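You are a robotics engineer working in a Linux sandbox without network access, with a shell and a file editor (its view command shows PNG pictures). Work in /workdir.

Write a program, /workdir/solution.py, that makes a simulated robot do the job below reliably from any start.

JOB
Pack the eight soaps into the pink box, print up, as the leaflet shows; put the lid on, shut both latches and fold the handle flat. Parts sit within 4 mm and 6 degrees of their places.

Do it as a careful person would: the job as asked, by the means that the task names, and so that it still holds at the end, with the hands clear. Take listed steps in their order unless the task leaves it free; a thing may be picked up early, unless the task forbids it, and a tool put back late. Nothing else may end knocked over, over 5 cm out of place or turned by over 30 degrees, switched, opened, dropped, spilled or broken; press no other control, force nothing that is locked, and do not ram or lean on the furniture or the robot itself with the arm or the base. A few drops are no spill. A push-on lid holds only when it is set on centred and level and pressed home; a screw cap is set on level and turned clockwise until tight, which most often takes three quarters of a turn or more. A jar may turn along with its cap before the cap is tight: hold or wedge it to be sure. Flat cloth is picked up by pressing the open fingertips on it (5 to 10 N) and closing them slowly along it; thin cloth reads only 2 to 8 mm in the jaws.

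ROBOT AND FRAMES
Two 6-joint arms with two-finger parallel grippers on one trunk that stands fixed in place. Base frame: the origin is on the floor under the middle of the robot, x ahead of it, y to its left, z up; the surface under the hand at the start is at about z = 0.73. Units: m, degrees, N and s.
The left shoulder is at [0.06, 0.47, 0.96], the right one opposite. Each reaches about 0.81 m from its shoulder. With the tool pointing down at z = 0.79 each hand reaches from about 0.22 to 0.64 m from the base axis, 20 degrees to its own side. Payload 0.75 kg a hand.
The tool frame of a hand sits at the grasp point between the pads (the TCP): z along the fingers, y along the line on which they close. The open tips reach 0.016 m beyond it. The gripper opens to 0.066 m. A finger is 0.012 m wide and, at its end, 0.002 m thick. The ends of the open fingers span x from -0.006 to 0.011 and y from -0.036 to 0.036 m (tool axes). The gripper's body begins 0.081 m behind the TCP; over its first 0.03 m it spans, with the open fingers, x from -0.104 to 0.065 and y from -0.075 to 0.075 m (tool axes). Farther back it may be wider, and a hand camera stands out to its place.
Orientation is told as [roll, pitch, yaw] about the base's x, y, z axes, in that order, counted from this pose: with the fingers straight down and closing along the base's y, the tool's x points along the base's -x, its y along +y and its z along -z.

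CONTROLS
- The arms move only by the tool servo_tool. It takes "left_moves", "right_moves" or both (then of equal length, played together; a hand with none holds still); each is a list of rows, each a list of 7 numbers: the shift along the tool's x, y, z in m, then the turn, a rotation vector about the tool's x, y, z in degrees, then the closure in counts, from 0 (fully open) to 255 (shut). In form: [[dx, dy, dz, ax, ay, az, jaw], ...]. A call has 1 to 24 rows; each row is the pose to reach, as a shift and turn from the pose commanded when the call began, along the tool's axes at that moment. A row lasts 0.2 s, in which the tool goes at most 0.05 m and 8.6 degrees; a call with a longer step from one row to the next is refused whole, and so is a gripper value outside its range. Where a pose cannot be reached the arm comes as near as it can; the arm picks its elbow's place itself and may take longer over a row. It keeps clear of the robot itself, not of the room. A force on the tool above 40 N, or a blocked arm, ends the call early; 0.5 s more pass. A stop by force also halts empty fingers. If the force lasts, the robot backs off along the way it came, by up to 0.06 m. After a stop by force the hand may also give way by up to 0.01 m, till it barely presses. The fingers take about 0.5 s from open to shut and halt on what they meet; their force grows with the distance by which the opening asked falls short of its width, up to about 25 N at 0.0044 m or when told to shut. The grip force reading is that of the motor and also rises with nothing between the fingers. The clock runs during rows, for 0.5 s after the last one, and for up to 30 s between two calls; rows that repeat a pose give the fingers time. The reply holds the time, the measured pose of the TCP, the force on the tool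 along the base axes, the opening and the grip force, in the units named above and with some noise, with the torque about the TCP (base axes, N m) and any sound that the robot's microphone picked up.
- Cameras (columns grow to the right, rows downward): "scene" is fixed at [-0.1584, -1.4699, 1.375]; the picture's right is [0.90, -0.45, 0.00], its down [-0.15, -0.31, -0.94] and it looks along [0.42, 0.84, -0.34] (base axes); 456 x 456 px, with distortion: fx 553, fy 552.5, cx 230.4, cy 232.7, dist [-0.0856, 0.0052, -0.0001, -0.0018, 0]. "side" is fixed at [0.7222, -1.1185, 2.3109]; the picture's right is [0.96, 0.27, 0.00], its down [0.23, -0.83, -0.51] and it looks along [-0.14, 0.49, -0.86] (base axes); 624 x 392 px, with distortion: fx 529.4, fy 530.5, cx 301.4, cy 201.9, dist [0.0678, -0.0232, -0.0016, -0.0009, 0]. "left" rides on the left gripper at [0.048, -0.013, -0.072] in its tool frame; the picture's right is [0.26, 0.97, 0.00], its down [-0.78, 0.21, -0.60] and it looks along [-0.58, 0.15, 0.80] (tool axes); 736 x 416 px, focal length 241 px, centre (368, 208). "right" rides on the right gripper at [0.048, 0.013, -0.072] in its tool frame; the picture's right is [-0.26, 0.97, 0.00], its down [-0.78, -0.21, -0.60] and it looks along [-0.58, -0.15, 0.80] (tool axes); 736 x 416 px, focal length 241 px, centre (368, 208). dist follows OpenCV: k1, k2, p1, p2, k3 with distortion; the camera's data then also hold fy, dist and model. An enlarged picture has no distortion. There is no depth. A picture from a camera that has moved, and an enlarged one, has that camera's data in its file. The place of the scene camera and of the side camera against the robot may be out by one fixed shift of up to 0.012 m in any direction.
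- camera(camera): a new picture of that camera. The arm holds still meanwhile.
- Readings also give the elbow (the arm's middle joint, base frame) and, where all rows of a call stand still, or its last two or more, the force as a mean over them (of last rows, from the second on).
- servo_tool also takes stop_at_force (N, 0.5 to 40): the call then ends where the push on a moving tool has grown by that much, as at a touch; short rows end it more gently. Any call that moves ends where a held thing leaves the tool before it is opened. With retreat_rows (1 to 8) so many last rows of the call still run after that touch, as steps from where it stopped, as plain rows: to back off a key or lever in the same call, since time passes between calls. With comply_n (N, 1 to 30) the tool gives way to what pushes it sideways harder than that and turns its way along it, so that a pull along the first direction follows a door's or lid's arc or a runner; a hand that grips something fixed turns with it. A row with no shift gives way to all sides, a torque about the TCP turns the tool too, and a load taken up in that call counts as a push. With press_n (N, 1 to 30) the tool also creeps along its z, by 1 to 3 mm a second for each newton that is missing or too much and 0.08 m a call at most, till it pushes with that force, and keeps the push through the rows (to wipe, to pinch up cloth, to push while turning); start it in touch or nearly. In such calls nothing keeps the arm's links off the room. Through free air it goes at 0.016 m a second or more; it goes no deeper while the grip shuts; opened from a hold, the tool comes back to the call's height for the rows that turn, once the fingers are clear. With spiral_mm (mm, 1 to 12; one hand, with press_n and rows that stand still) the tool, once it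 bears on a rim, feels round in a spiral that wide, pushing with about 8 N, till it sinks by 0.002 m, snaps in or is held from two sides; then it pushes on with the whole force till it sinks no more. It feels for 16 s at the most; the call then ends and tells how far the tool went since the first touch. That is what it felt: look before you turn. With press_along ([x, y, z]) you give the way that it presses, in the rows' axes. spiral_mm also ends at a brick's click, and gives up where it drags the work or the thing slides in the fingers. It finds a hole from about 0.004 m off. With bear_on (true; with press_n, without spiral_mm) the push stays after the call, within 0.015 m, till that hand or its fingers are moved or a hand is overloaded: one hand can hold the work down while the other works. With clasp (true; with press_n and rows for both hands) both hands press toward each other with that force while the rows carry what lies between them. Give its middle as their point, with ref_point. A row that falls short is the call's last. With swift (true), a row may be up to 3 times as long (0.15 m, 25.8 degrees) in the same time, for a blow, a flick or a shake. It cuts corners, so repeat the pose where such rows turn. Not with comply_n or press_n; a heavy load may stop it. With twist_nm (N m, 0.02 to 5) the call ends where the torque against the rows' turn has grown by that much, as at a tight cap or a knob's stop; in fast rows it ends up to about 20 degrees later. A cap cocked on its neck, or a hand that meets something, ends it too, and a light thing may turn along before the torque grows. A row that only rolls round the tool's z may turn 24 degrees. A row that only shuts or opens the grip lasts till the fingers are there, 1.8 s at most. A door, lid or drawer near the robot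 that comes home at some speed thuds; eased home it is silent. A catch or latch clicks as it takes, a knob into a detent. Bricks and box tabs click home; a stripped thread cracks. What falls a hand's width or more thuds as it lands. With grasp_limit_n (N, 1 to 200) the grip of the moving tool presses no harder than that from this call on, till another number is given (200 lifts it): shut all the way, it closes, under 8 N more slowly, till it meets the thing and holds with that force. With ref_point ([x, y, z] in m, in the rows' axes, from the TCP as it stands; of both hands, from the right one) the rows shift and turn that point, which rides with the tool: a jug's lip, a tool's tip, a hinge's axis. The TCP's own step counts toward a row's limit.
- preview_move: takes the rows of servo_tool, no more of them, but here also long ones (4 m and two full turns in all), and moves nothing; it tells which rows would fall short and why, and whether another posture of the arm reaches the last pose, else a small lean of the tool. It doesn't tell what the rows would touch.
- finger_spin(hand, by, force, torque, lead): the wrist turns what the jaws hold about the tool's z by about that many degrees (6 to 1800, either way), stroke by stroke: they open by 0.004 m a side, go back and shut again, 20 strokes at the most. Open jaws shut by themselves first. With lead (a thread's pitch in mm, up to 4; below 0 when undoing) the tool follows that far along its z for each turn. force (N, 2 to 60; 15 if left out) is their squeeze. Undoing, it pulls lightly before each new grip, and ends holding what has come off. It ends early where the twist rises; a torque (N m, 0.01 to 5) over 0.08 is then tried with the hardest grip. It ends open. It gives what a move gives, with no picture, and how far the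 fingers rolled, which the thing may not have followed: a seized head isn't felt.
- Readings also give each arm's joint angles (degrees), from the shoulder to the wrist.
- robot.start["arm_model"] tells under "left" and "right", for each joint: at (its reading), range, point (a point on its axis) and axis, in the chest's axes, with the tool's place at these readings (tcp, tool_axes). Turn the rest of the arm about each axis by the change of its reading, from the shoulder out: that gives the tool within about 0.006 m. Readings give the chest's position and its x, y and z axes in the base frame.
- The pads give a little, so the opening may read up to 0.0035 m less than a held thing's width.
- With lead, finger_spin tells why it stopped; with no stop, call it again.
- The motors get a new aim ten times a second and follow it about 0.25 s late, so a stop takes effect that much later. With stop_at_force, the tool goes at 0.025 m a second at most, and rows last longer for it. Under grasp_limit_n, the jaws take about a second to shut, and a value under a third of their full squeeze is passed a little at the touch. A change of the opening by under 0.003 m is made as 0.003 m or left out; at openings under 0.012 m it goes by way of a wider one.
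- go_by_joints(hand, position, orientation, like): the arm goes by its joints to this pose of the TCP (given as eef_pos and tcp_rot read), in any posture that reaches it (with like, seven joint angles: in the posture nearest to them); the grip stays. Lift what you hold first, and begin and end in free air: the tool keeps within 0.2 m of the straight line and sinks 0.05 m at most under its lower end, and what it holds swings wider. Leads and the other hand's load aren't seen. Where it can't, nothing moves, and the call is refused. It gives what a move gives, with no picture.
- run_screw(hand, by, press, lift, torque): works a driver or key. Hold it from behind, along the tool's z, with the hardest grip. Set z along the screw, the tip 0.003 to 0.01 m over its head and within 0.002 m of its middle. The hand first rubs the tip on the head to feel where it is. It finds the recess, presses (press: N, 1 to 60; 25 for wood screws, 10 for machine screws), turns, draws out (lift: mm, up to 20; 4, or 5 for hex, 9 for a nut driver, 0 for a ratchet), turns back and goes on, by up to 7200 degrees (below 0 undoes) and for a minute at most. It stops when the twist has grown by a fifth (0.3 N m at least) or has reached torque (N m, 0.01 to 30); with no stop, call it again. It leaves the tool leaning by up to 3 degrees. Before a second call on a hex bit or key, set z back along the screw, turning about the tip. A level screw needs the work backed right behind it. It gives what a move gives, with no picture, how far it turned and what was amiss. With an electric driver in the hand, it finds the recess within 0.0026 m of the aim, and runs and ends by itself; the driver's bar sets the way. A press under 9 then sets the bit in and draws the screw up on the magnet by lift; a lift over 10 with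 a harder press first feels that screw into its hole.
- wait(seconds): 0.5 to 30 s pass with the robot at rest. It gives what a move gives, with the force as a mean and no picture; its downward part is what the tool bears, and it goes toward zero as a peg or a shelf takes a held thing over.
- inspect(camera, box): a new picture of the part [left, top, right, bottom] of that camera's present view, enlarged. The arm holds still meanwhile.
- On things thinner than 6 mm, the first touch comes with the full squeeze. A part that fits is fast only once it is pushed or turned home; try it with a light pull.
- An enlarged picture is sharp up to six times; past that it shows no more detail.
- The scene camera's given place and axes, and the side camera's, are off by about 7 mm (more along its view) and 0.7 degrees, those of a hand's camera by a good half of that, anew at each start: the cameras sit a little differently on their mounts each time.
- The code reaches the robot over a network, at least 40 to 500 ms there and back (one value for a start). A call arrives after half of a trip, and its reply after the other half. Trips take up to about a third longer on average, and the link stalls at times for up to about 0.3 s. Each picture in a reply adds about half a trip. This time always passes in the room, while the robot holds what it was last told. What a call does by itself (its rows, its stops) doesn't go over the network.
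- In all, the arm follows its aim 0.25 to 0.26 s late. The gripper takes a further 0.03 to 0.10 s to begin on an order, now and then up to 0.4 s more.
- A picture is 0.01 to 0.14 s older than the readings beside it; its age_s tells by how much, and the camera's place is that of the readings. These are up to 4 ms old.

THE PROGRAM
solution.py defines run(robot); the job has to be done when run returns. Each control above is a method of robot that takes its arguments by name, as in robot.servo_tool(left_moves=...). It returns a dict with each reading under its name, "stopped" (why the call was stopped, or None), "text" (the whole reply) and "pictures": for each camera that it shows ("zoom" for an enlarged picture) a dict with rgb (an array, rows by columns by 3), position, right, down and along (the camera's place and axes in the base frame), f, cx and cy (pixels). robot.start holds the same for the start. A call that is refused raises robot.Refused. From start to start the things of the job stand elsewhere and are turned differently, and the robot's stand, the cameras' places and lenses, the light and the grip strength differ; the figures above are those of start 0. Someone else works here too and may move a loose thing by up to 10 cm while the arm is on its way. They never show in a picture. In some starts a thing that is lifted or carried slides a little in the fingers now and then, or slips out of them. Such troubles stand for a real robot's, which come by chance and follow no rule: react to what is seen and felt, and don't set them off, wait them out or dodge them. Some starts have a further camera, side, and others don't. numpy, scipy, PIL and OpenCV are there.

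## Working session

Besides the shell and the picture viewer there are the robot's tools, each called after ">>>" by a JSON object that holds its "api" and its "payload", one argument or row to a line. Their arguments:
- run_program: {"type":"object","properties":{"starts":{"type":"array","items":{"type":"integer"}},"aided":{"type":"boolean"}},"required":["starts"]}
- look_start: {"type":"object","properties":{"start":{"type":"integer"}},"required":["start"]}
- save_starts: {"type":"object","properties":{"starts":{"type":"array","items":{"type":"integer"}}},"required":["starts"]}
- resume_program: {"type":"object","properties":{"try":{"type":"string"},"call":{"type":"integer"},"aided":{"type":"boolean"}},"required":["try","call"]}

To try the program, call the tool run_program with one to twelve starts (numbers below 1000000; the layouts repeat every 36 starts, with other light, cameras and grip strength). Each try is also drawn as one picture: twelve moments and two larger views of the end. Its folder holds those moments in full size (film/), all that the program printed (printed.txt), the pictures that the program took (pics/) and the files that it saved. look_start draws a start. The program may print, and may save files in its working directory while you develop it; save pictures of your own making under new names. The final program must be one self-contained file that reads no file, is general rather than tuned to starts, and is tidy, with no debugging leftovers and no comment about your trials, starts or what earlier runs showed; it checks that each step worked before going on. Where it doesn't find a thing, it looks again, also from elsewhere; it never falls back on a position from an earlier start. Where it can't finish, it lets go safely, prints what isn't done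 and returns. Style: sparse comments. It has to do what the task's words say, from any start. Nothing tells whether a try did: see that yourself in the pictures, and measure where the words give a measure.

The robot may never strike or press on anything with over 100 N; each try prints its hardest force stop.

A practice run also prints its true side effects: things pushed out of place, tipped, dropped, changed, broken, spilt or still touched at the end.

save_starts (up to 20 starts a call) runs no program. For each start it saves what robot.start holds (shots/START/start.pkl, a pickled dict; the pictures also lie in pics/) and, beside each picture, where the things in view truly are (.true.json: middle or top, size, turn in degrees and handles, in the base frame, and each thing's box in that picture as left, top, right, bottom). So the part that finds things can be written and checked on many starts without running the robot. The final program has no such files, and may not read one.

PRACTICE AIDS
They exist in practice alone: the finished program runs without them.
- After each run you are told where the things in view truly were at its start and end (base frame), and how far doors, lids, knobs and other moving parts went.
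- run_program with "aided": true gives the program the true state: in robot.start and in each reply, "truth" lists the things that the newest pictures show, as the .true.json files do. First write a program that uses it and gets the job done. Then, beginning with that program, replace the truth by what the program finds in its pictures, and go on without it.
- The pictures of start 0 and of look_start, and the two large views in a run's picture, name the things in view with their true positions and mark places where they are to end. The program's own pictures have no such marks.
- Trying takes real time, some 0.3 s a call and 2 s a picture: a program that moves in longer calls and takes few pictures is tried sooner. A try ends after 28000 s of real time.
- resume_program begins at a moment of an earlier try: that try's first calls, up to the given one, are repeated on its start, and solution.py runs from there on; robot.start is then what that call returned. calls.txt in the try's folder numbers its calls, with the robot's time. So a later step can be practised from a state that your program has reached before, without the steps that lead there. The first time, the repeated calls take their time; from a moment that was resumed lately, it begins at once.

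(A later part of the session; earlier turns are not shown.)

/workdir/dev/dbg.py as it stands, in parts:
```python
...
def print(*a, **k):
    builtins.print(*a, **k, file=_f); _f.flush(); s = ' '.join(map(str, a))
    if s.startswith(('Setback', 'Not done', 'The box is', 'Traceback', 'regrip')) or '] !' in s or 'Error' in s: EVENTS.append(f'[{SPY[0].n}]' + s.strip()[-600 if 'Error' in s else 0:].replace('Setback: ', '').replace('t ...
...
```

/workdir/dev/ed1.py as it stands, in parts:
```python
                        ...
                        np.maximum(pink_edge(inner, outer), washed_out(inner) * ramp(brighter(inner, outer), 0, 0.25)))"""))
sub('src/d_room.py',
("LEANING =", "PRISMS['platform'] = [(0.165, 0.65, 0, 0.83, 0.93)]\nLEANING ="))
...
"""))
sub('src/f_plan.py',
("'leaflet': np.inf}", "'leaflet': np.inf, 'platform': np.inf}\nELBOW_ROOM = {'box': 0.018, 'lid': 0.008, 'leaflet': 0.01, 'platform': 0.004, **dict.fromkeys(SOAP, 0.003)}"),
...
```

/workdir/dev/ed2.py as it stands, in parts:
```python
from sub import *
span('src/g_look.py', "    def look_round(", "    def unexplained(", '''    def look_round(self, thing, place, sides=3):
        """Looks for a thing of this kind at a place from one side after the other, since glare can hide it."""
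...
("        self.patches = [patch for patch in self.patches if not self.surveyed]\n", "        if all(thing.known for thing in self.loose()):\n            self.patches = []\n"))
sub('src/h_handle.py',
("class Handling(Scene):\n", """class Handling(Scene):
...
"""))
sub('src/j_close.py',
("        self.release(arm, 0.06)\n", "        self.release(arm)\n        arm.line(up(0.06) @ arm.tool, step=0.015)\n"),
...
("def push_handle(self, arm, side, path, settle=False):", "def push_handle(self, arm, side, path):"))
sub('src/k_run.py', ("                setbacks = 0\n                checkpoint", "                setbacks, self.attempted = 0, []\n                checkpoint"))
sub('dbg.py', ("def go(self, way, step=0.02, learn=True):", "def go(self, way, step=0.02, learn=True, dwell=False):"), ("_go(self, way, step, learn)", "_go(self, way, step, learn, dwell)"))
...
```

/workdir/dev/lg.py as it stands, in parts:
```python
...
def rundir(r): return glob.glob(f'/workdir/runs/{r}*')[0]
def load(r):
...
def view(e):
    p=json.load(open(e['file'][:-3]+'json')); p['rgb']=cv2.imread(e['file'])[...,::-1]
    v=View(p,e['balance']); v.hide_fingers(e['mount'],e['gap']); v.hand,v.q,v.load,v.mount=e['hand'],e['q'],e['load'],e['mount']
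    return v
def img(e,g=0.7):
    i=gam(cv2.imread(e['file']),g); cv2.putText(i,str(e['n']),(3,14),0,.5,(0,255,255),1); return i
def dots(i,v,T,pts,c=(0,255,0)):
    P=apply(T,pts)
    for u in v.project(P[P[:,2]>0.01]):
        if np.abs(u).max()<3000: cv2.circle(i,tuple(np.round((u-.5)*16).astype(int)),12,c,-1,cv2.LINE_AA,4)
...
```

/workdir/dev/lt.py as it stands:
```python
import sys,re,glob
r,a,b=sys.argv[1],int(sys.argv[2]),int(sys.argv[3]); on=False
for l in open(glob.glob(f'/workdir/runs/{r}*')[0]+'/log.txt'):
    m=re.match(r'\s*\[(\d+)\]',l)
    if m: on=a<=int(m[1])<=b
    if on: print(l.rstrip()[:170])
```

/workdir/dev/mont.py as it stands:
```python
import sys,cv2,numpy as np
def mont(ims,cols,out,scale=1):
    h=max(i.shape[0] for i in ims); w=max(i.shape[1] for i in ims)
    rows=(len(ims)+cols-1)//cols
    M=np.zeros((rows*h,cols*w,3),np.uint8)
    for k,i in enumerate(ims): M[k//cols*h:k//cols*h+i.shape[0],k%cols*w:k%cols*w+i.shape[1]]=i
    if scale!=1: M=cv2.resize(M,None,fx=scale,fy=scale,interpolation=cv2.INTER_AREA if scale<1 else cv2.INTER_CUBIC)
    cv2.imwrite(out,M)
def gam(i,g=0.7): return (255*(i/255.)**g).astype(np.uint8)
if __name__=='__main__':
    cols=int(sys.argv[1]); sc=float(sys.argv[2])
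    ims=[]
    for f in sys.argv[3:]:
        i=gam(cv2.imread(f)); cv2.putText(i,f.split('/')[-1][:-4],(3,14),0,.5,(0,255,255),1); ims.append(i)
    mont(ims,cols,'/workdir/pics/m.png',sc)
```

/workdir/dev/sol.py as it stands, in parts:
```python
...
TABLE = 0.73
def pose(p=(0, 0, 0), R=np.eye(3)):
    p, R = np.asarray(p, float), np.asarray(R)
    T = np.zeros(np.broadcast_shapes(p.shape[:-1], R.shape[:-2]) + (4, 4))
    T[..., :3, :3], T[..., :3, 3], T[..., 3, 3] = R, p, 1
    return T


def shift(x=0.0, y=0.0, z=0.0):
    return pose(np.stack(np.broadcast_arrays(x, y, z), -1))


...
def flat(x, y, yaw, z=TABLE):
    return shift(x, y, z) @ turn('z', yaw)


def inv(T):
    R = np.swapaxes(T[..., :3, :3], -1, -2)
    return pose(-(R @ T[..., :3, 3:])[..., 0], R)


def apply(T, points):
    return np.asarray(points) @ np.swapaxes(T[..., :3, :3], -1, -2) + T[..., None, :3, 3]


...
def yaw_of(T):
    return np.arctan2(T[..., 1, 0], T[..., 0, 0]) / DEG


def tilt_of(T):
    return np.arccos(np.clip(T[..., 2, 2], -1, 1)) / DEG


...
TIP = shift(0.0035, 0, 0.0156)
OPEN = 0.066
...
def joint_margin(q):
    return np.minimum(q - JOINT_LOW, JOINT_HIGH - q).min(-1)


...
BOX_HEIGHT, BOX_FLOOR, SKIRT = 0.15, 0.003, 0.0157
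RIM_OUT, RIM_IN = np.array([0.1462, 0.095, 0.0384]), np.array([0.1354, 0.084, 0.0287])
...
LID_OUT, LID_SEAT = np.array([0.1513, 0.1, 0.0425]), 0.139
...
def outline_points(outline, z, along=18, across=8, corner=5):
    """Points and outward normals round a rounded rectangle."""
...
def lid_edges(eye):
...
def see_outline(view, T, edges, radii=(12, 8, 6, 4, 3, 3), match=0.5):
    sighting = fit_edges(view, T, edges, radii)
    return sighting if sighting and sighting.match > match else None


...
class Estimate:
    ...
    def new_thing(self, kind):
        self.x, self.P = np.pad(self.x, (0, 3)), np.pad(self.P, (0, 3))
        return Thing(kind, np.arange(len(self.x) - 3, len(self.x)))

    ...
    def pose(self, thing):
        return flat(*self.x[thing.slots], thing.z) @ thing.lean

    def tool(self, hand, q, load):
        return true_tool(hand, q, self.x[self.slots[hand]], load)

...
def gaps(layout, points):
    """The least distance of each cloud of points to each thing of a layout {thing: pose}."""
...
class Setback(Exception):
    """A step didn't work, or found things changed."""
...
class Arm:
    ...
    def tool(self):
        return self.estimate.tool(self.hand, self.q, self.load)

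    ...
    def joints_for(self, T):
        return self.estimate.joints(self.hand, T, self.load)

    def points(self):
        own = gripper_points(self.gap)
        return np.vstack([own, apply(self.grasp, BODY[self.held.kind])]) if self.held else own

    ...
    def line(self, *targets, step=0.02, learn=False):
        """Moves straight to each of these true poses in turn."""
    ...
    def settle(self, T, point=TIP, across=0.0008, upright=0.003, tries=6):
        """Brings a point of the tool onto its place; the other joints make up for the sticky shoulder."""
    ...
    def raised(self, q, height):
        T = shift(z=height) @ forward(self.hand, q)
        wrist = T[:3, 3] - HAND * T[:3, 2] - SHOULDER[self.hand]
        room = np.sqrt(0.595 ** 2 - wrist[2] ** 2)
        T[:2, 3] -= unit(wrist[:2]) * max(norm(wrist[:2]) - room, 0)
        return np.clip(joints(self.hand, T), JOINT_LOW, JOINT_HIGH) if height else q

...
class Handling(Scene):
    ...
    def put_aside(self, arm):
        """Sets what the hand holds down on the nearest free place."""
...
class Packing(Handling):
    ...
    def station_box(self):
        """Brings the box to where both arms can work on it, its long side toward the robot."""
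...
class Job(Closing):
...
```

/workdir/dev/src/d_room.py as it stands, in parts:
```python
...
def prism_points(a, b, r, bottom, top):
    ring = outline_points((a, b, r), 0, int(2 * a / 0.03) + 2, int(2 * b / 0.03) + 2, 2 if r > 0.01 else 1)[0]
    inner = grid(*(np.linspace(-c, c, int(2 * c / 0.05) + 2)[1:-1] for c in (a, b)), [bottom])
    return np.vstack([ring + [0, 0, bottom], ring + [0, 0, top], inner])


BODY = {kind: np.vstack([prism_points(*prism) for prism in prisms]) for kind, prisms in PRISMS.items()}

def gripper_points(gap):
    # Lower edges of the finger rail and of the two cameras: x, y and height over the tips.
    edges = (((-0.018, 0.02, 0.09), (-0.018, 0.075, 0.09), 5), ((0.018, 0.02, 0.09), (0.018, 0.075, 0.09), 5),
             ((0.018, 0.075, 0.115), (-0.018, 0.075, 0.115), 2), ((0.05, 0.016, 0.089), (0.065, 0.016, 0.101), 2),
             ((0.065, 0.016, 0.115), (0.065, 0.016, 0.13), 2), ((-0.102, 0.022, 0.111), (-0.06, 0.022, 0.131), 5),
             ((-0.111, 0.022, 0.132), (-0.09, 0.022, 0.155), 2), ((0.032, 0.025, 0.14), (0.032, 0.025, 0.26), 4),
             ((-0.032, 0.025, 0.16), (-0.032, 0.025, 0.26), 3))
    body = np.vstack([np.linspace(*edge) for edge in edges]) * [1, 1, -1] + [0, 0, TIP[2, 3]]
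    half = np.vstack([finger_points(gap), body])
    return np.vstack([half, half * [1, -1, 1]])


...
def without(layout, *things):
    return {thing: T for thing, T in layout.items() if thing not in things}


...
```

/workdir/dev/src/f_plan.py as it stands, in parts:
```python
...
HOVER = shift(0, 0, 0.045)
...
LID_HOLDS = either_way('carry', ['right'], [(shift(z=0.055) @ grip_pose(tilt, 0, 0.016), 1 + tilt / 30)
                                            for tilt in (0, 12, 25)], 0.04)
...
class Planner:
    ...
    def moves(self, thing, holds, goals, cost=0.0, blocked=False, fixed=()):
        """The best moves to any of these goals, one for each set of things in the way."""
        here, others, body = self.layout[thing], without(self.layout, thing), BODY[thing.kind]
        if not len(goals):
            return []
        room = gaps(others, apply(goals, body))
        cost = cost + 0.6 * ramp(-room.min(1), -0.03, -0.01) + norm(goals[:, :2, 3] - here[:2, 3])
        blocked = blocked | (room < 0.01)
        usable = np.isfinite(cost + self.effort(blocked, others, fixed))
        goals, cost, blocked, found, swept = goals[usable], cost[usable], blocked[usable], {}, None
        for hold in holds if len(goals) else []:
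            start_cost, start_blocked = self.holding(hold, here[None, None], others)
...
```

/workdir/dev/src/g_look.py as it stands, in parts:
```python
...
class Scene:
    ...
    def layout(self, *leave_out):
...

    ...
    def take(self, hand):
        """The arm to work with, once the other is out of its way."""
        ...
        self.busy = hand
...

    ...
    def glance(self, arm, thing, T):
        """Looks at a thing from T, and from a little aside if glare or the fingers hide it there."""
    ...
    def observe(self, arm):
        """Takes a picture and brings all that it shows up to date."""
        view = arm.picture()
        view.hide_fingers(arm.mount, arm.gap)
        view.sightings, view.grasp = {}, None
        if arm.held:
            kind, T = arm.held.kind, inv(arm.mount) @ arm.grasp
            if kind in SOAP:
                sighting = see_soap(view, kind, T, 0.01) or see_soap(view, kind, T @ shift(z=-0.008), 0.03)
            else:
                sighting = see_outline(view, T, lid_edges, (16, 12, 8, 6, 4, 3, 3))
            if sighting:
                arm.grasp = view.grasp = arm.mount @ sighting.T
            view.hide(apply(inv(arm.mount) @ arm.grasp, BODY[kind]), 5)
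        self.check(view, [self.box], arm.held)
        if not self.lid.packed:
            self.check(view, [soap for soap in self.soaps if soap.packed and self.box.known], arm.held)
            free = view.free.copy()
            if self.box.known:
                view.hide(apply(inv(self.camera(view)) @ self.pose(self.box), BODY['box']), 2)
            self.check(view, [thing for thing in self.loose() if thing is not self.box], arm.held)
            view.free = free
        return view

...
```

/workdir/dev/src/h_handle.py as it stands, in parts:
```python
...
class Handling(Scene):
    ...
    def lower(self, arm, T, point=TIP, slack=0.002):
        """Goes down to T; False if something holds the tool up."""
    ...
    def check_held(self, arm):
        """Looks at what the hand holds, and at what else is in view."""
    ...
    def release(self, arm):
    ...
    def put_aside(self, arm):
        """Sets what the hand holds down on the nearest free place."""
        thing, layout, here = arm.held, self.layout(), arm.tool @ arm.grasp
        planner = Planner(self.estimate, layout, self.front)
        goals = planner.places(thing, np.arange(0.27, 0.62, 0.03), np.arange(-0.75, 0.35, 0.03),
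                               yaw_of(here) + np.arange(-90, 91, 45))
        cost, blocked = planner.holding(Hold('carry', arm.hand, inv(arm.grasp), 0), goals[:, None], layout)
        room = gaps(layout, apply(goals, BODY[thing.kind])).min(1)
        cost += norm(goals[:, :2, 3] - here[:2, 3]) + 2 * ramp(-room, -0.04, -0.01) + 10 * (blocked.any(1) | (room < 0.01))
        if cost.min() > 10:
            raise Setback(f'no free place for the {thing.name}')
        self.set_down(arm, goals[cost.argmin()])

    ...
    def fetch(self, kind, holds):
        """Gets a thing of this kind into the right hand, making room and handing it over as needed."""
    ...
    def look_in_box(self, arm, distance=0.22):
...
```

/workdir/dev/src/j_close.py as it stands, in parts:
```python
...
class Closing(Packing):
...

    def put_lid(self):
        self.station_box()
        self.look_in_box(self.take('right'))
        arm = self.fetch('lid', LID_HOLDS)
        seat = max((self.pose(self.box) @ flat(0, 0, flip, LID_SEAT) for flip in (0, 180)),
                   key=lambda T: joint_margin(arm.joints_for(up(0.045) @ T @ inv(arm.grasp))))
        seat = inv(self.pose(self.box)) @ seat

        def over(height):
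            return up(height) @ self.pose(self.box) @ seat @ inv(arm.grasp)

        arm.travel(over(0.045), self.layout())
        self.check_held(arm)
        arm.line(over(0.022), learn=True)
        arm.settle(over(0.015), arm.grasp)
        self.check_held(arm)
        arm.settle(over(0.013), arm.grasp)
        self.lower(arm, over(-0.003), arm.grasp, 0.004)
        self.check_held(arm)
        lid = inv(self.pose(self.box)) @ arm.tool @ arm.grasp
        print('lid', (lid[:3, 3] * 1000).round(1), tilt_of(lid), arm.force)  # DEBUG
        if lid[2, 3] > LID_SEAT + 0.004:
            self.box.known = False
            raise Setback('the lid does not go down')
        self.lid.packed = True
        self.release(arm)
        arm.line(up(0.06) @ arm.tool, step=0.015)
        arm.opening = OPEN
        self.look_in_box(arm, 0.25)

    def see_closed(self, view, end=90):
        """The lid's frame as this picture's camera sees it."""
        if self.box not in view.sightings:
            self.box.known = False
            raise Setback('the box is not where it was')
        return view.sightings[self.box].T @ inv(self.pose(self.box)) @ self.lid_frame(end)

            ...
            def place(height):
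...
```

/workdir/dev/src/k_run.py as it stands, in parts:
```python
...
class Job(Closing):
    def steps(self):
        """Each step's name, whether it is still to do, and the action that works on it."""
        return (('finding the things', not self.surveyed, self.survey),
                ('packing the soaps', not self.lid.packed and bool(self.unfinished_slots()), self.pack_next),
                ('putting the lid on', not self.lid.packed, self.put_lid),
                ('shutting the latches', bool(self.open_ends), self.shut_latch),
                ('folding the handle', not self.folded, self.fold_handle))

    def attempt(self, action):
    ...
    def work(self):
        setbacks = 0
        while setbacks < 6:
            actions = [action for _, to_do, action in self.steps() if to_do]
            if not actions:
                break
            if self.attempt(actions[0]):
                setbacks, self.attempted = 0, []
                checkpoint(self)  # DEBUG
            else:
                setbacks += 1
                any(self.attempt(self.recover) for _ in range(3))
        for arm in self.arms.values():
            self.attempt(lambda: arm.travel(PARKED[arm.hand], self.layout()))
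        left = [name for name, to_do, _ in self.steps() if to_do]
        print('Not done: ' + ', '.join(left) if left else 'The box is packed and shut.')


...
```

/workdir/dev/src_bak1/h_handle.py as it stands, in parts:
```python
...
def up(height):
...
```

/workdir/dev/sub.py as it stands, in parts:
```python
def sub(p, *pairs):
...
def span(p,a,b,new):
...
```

```bash
cd /workdir/dev && python lt.py 022_start110 470 512 | cut -c1-130 | head -24; cat > t40.py <<'E'
from lg import *
L=load(sys.argv[1]); out=[]
for n in map(int,sys.argv[2:]):
    e=L[n]; v=view(e); i=img(e); Ci=inv(e['cam'])
    if e['grasp'] is not None:
        T=inv(e['mount'])@e['grasp']; dots(i,v,T,lid_edges(inv(T)[:3,3])[0],(0,255,0))
    dots(i,v,Ci@e['poses'][0][1],outline_points(RIM_OUT,BOX_HEIGHT)[0],(255,0,0)); out.append(i)
    tr={t['name']:t for t in e['truth']}
    if 'soap box lid' in tr and e['grasp'] is not None:
        S=e['cam']@inv(e['mount'])@e['grasp']; l=tr['soap box lid']; b=tr.get('storage box'); B=e['poses'][0][1]
        print(n,'lid est',S[:3,3].round(4),yaw_of(S).round(1),'true',l['centre'],l['yaw'],l.get('tilt'),'| box est',B[:2,3].round(4),yaw_of(B).round(1),'true',b and (b['centre'],b['yaw']))
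mont(out,2,'/workdir/pics/m.png',0.9)
E
python t40.py 022_start110 556 562 567 572 578 582
```

```text
   [476] r sees   tip in lid [-2.1  1.7 35.5] [0.2 1.1 0.1]
   [481] r sees   tip in lid [-6.1  4.9 35. ] [0.7 3.6 0.2]
lid [ -1.9  -0.5 146.6] 2.2227329378301075 [-0.5 -1.6 14.5]
Setback: the lid does not go down
   [485] r sees  lost:b tip in lid [-6.   3.9 35.1] [0.5 3.5 0.1]
Setback: the right arm finds no clear way
   [488] r sees  lost:b tip in lid [-5.9  3.8 35.1] [0.5 3.5 0.1]
Setback: the right arm finds no clear way
   [491] r sees  lost:b tip in lid [-5.9  3.8 35.1] [0.5 3.5 0.1]
Setback: the right arm finds no clear way
   [493] r sees  lost:b tip in lid [-5.9  3.8 35.1] [0.5 3.5 0.1]
   [496] l sees  lost:b
   [498] l sees  lost:b
   [500] l sees  lost:b
   [504] r sees  lost:b tip in lid [-5.8  4.9 34.7] [0.7 3.4 0.1]
   [506] r sees  lost:b tip in lid [-5.8  4.7 34.7] [0.7 3.4 0.1]
   [508] r sees  lost:b tip in lid [-5.7  4.6 34.8] [0.6 3.3 0.1]
   [510] r sees  lost:b tip in lid [-2.5  3.8 34.6] [0.6 1.4 0.1]
   [512] r sees  lost:b tip in lid [-2.5  3.9 34.6] [0.6 1.4 0.1]
562 lid est [ 0.4197 -0.6168  0.7664] -116.4 true [0.404, -0.616, 0.775] -117.0 4 | box est [ 0.5017 -0.2117] 98.2 true ([0.492, -0.212, 0.805], -82.0)
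567 lid est [ 0.4987 -0.2173  0.9171] 98.0 true [0.491, -0.215, 0.925] 98.0 2 | box est [ 0.5017 -0.2117] 98.2 true ([0.492, -0.212, 0.805], -82.0)
572 lid est [ 0.5031 -0.2109  0.8852] 98.0 true [0.494, -0.209, 0.894] 98.0 1 | box est [ 0.5017 -0.2117] 98.2 true ([0.492, -0.212, 0.805], -82.0)
578 lid est [ 0.5011 -0.2139  0.8801] 98.3 true [0.496, -0.208, 0.889] 98.0 4 | box est [ 0.5017 -0.2117] 98.2 true ([0.492, -0.212, 0.805], -82.0)
582 lid est [ 0.5009 -0.2148  0.9037] 97.3 true [0.495, -0.209, 0.912] 97.0 4 | box est [ 0.5017 -0.2117] 98.2 true ([0.492, -0.212, 0.805], -82.0)
```

View /workdir/pics/m.png

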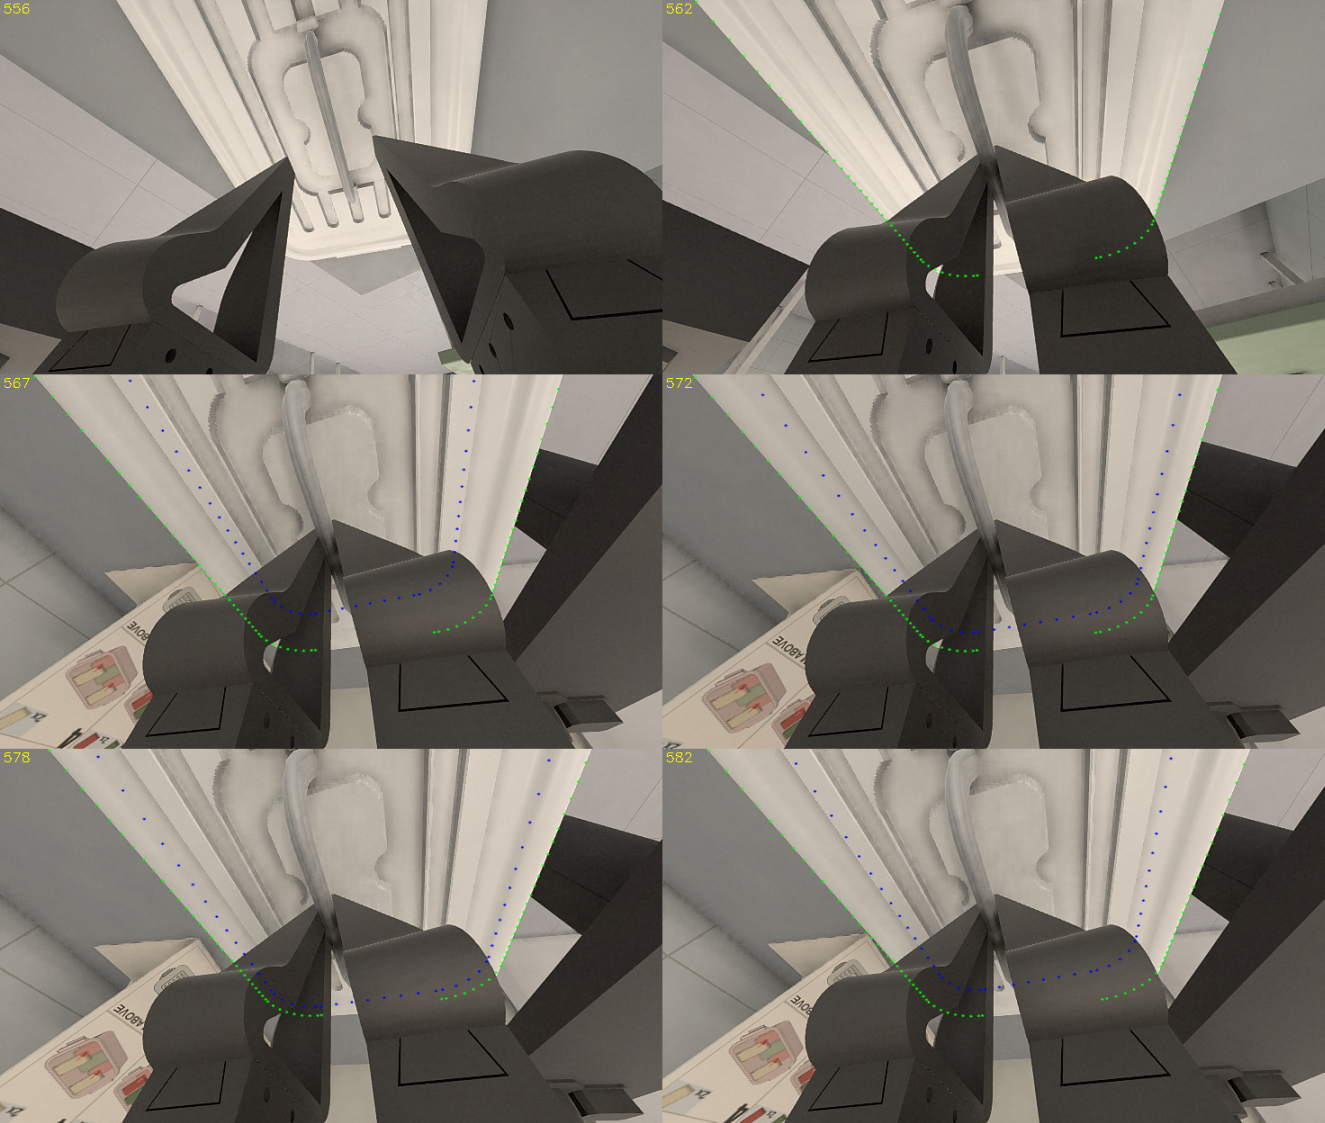

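```bash
cd /workdir/dev && grep -h "^lid " ../runs/022*/log.txt; cat > off.py <<'E'
from lg import *
import sol
class U(pickle.Unpickler):
    def find_class(s,m,n): return getattr(sol,n) if n in('Job','Arm','Thing','Estimate') else super().find_class(m,n)
def job_at(r,n):
    d=rundir(r); k=max(k for k in (int(os.path.basename(f)[1:-4]) for f in glob.glob(d+'/s*.pkl')) if k<=n)
    job=Job.__new__(Job); job.__dict__=U(open(f'{d}/s{k}.pkl','rb')).load(); job.pose=job.estimate.pose
    if 'platform' not in job.__dict__: job.platform=job.estimate.new_thing('platform'); job.patches=[]; job.failures=[]; job.attempted=[]
    for a in job.arms.values(): a.adrift=False
    e=load(r)[n]; arm=job.arms[e['hand']]; arm.q=arm.command=e['q']; arm.gap=e['gap']
    for t,(k,P,known) in zip(job.things,e['poses']): job.estimate.x[t.slots]=P[0,3],P[1,3],yaw_of(P)
    return job,arm,e
E
cat > t41.py <<'E'
from off import *
for r,n in (('022_start110',485),):
    job,arm,e=job_at(r,n); arm.held,arm.grasp=job.lid,e['grasp']
    def travel(T,layout):
        goal=arm.joints_for(T); print('from',arm.q.round(),'to',goal.round(),(T@arm.grasp)[:3,3])
        for u,d in ((0.03,.14),(.06,.19),(.1,.25)):
            c=[arm.q,arm.raised(arm.q,u),arm.raised(goal,d),goal]; way=np.vstack([np.linspace(a,b,7) for a,b in zip(c,c[1:])])
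            cl=apply(arm.estimate.tool(arm.hand,way,.2),arm.points()); g=gaps(layout,cl); print(np.array(c).round()); print({t.kind:(g[:,i]*1000).round().astype(int).tolist() for i,t in enumerate(layout) if g[:,i].min()<.025})
        raise SystemExit
    arm.travel=travel; job.put_aside(arm)
E
python t41.py; python lt.py 022_start103 0 999 | grep -B4 -A4 "no clear"
```

```text
lid [  2.6   0.3 141.1] 0.7857309355549509 [-4.2 -7.5  9.8]
lid [  0.9  -1.2 140.6] 0.33975131415350385 [ 0.4 -0.2 11.6]
lid [ -0.4   0.9 141.5] 0.4275172732703897 [-0.8  0.3  9.8]
lid [  0.8   1.  140.9] 0.22554464688993833 [ 4.   0.  13.6]
lid [ -0.6   0.9 140.4] 0.538106626506476 [-1.4  5.  14.3]
lid [ -1.9  -0.5 146.6] 2.2227329378301075 [-0.5 -1.6 14.5]
lid [ -2.1   0.9 150.1] 1.9132421365785837 [ 4.8  2.  15. ]
lid [  5.6  -0.6 147.7] 2.498091356537882 [ 2.8  0.9 14.6]
lid [  1.6   0.9 140.8] 0.5499805600901864 [ 0.7 -2.   7.9]
from [ 30.  48.  53.   2.  84. 114.] to [-1. 47. 82.  1. 60. -7.] [ 0.51  -0.48   0.765]
[[ 30.  48.  53.   2.  84. 114.]
 [ 30.  48.  48.   2.  90. 114.]
 [ -1.  58.  71.   1.  82.  -6.]
 [ -1.  47.  82.   1.  60.  -7.]]
{'box': [25, 30, 35, 40, 45, 50, 55, 55, 47, 41, 36, 31, 29, 32, 32, 12, 2, 2, 2, 16, 31]}
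[[ 30.  48.  53.   2.  84. 114.]
 [ 30.  48.  41.   2.  96. 115.]
 [ -1.  60.  64.   1.  91.  -6.]
 [ -1.  47.  82.   1.  60.  -7.]]
{'box': [25, 35, 45, 55, 65, 75, 85, 85, 81, 79, 76, 75, 76, 78, 78, 48, 21, 2, 3, 9, 31]}
[[ 30.  48.  53.   2.  84. 114.]
 [ 30.  45.  29.   2. 106. 115.]
 [ -1.  59.  52.   1. 103.  -6.]
 [ -1.  47.  82.   1.  60.  -7.]]
{'box': [25, 42, 59, 76, 92, 109, 125, 125, 125, 126, 127, 129, 133, 137, 137, 95, 54, 18, 3, 3, 31]}
-- checkpoint 415 cpu 31 wall 522
   [417] r sees b0.95 c0.86 g0.80 c0.85 l1.00
   [420] r sees
   [431] r sees   tip in lid [ 7.1  0.8 36.4] [ 0.4 -1.5 -0.1]
Setback: the right arm finds no clear way
   [435] r sees   tip in lid [ 7.   0.8 36.4] [ 0.4 -1.4 -0.1]
   [437] r sees   tip in lid [ 6.9  0.8 36.4] [ 0.4 -1.4 -0.1]
   [442] r sees b0.91 c0.86 g0.81 c0.83
   [444] r sees
```

```bash
cd /workdir/dev && cat > ed3.py <<'E'
from sub import *
sub('src/d_room.py',
("\n\ndef gripper_points(", """# With what the box overhangs, and the room that the lid needs to be lifted.
SPACE = {**BODY, 'box': np.vstack([BODY['box'], BODY['box'][BODY['box'][:, 2] > 0.135] * [1, 1, 0.1]]),
         'lid': np.vstack([BODY['lid'], prism_points(0.161, 0.038, 0, 0.1, 0.135), prism_points(*LID_OUT, 0.1, 0.135)])}


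def gripper_points("""))
sub('src/f_plan.py', ("without(self.layout, thing), BODY[thing.kind]\n", "without(self.layout, thing), SPACE[thing.kind]\n"))
sub('src/h_handle.py', ("room = gaps(layout, apply(goals, BODY[thing.kind])).min(1)", "room = gaps(layout, apply(goals, SPACE[thing.kind])).min(1)"))
sub('src/g_look.py',
("""                sighting = see_outline(view, T, lid_edges, (16, 12, 8, 6, 4, 3, 3))
""", """                sighting = see_outline(view, T, lid_edges, (16, 12, 8, 6, 4, 3, 3))
                if sighting:
                    # Only the long edges show, so the lid is taken to hang from the same spot of its handle.
                    pinch = apply(inv(arm.mount), [[TIP[0, 3], 0, 0.002]])
                    sighting.T = sighting.T @ shift((apply(inv(sighting.T), pinch) - apply(inv(T), pinch))[0, 0])
"""))
span('src/j_close.py', "    def put_lid(self):", "    def see_closed(", '''    def seat_for(self, arm, grip):
        """The lid's place in the box's frame, the way round that suits the arm."""
        return max((flat(0, 0, flip, LID_SEAT) for flip in (0, 180)),
                   key=lambda T: joint_margin(arm.joints_for(HOVER @ self.pose(self.box) @ T @ grip)))

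    def try_seat(self, arm, seat):
        """Lowers the lid; gives how far its highest edge stays above its place."""
        def over(height):
            return up(height) @ self.pose(self.box) @ seat @ inv(arm.grasp)

        arm.line(over(0.022), learn=True)
        arm.settle(over(0.015), arm.grasp)
        self.check_held(arm)
        arm.settle(over(0.013), arm.grasp)
        self.lower(arm, over(-0.001), arm.grasp, 0.004)
        self.check_held(arm)
        lid = inv(self.pose(self.box)) @ arm.tool @ arm.grasp  # DEBUG
        print('lid', (lid[:3, 3] * 1000).round(1), tilt_of(lid).round(1), arm.force, true_lid(arm))  # DEBUG
        return apply(arm.tool @ arm.grasp, outline_points(LID_OUT, 0)[0])[:, 2].max() - TABLE - LID_SEAT

    def put_lid(self):
        self.station_box()
        arm, grip = self.take('right'), LID_HOLDS[0].grip
        self.look_in_box(arm)
        # The lid will hide the box, so the arm first sees it from the posture that sets the lid on.
        self.glance(arm, self.box, up(0.03) @ self.pose(self.box) @ self.seat_for(arm, grip) @ grip)
        self.fetch('lid', LID_HOLDS)
        seat = self.seat_for(arm, inv(arm.grasp))
        arm.travel(HOVER @ self.pose(self.box) @ seat @ inv(arm.grasp), self.layout())
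        self.check_held(arm)
        for x, y in ((0, 0), (4, 0), (-4, 0), (0, 3.5), (0, -3.5), (7, 0), (-7, 0)):
            high = self.try_seat(arm, shift(x / 1000, y / 1000) @ seat)
            if not 0.0065 < high < 0.025:
                break
            arm.line(up(0.02) @ arm.tool, step=0.012)
            self.check_held(arm)
        if high > 0.0065:
            raise Setback('the lid does not go down')
        self.lid.packed = True
        self.release(arm)
        arm.line(up(0.06) @ arm.tool, step=0.015)
        arm.opening = OPEN
        self.look_in_box(arm, 0.25)

''')
sub('src/k_run.py',
("        return (('finding the things'", "        return (('freeing the hands', any(arm.held for arm in self.arms.values()), self.recover),\n                ('finding the things'"),
("                any(self.attempt(self.recover) for _ in range(3))\n", "                self.attempt(self.recover)\n"))
open('/workdir/dev/dbg.py','a').write('''def true_lid(arm):
    tr = {t['name']: t for t in arm.robot.truth or []}
    return [(tr[k]['centre'], tr[k]['yaw'], tr[k].get('tilt')) for k in ('soap box lid', 'storage box') if k in tr]
''')
E
python ed3.py && python build.py dev/dbg.py dev/r1.py && python - <<'E'
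import pickle,glob
L=pickle.load(open('/workdir/runs/022_start110/log.pkl','rb')); print(type(L[3]['truth']))
E
(timeout 500 python t_plan.py 3 11 17 19 20 > /tmp/p0.txt 2>&1 &) ; timeout 500 python t_plan.py 23 28 29 30 32 7; sleep 10; cat /tmp/p0.txt
```

```text
<class 'list'>
23 True 29s b:sR(0.41,-0.29,81) R! r:cL R! G! r:cL R! r:dR R! g:cL G! c:cL C! c:dL C!
28 True 59s g:cR b:sR(0.42,-0.28,-82) r:cL R! r:cL R! G! r:dL R! r:dR R! g:cL G! c:cL C! c:dL c:cL C!
29 True 20s b:sR(0.44,-0.24,98) R! r:cL R! G! r:cL R! r:cL R! g:cL G! c:cL C! c:cL C!
30 True 35s b:sR(0.39,-0.30,-27) b:sR(0.42,-0.28,-82) R! r:cL R! G! r:cL R! r:cR R! g:cL G! c:cL C! c:cL C!
32 True 31s b:sR(0.44,-0.28,98) R! r:cL R! G! r:cL R! r:dL R! g:cL G! c:cL C! c:cL C!
7 True 80s l:cR(0.48,-0.66,-168) b:sR(0.49,-0.34,-65) r:cR g:cR b:sR(0.44,-0.28,-82) R! r:cL R! g:cL G! r:cR R! r:cL R! g:cL G! c:cL C! c:cL C!
3 True 46s r:cR b:sR(0.43,-0.32,-25) r:cR b:sR(0.50,-0.26,-82) R! R! G! R! r:cL R! g:cL G! c:cL C! c:cL C!
11 True 50s r:cR c:cL r:dR g:cR r:cL r:dR b:sR(0.44,-0.28,-82) R! r:cL R! G! r:cL R! r:cL R! g:cL G! c:cL C! c:dL c:cL C!
17 True 52s b:sR(0.44,-0.26,-17) c:cR c:cR c:cR c:cR r:cR b:sR(0.44,-0.26,-82) R! R! G! r:cL R! r:cL R! g:cL G! C! c:cL C!
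19 True 32s b:sR(0.44,-0.26,-82) g:cL r:cL R! r:cL R! g:cL G! r:dL R! l:cR(0.58,-0.67,114) r:dR R! g:cL G! c:cL C! c:dL c:cL C!
20 True 32s b:sR(0.42,-0.26,-82) R! r:cL R! G! r:cL R! r:cR R! g:cL G! c:cL C! c:cL C!
```

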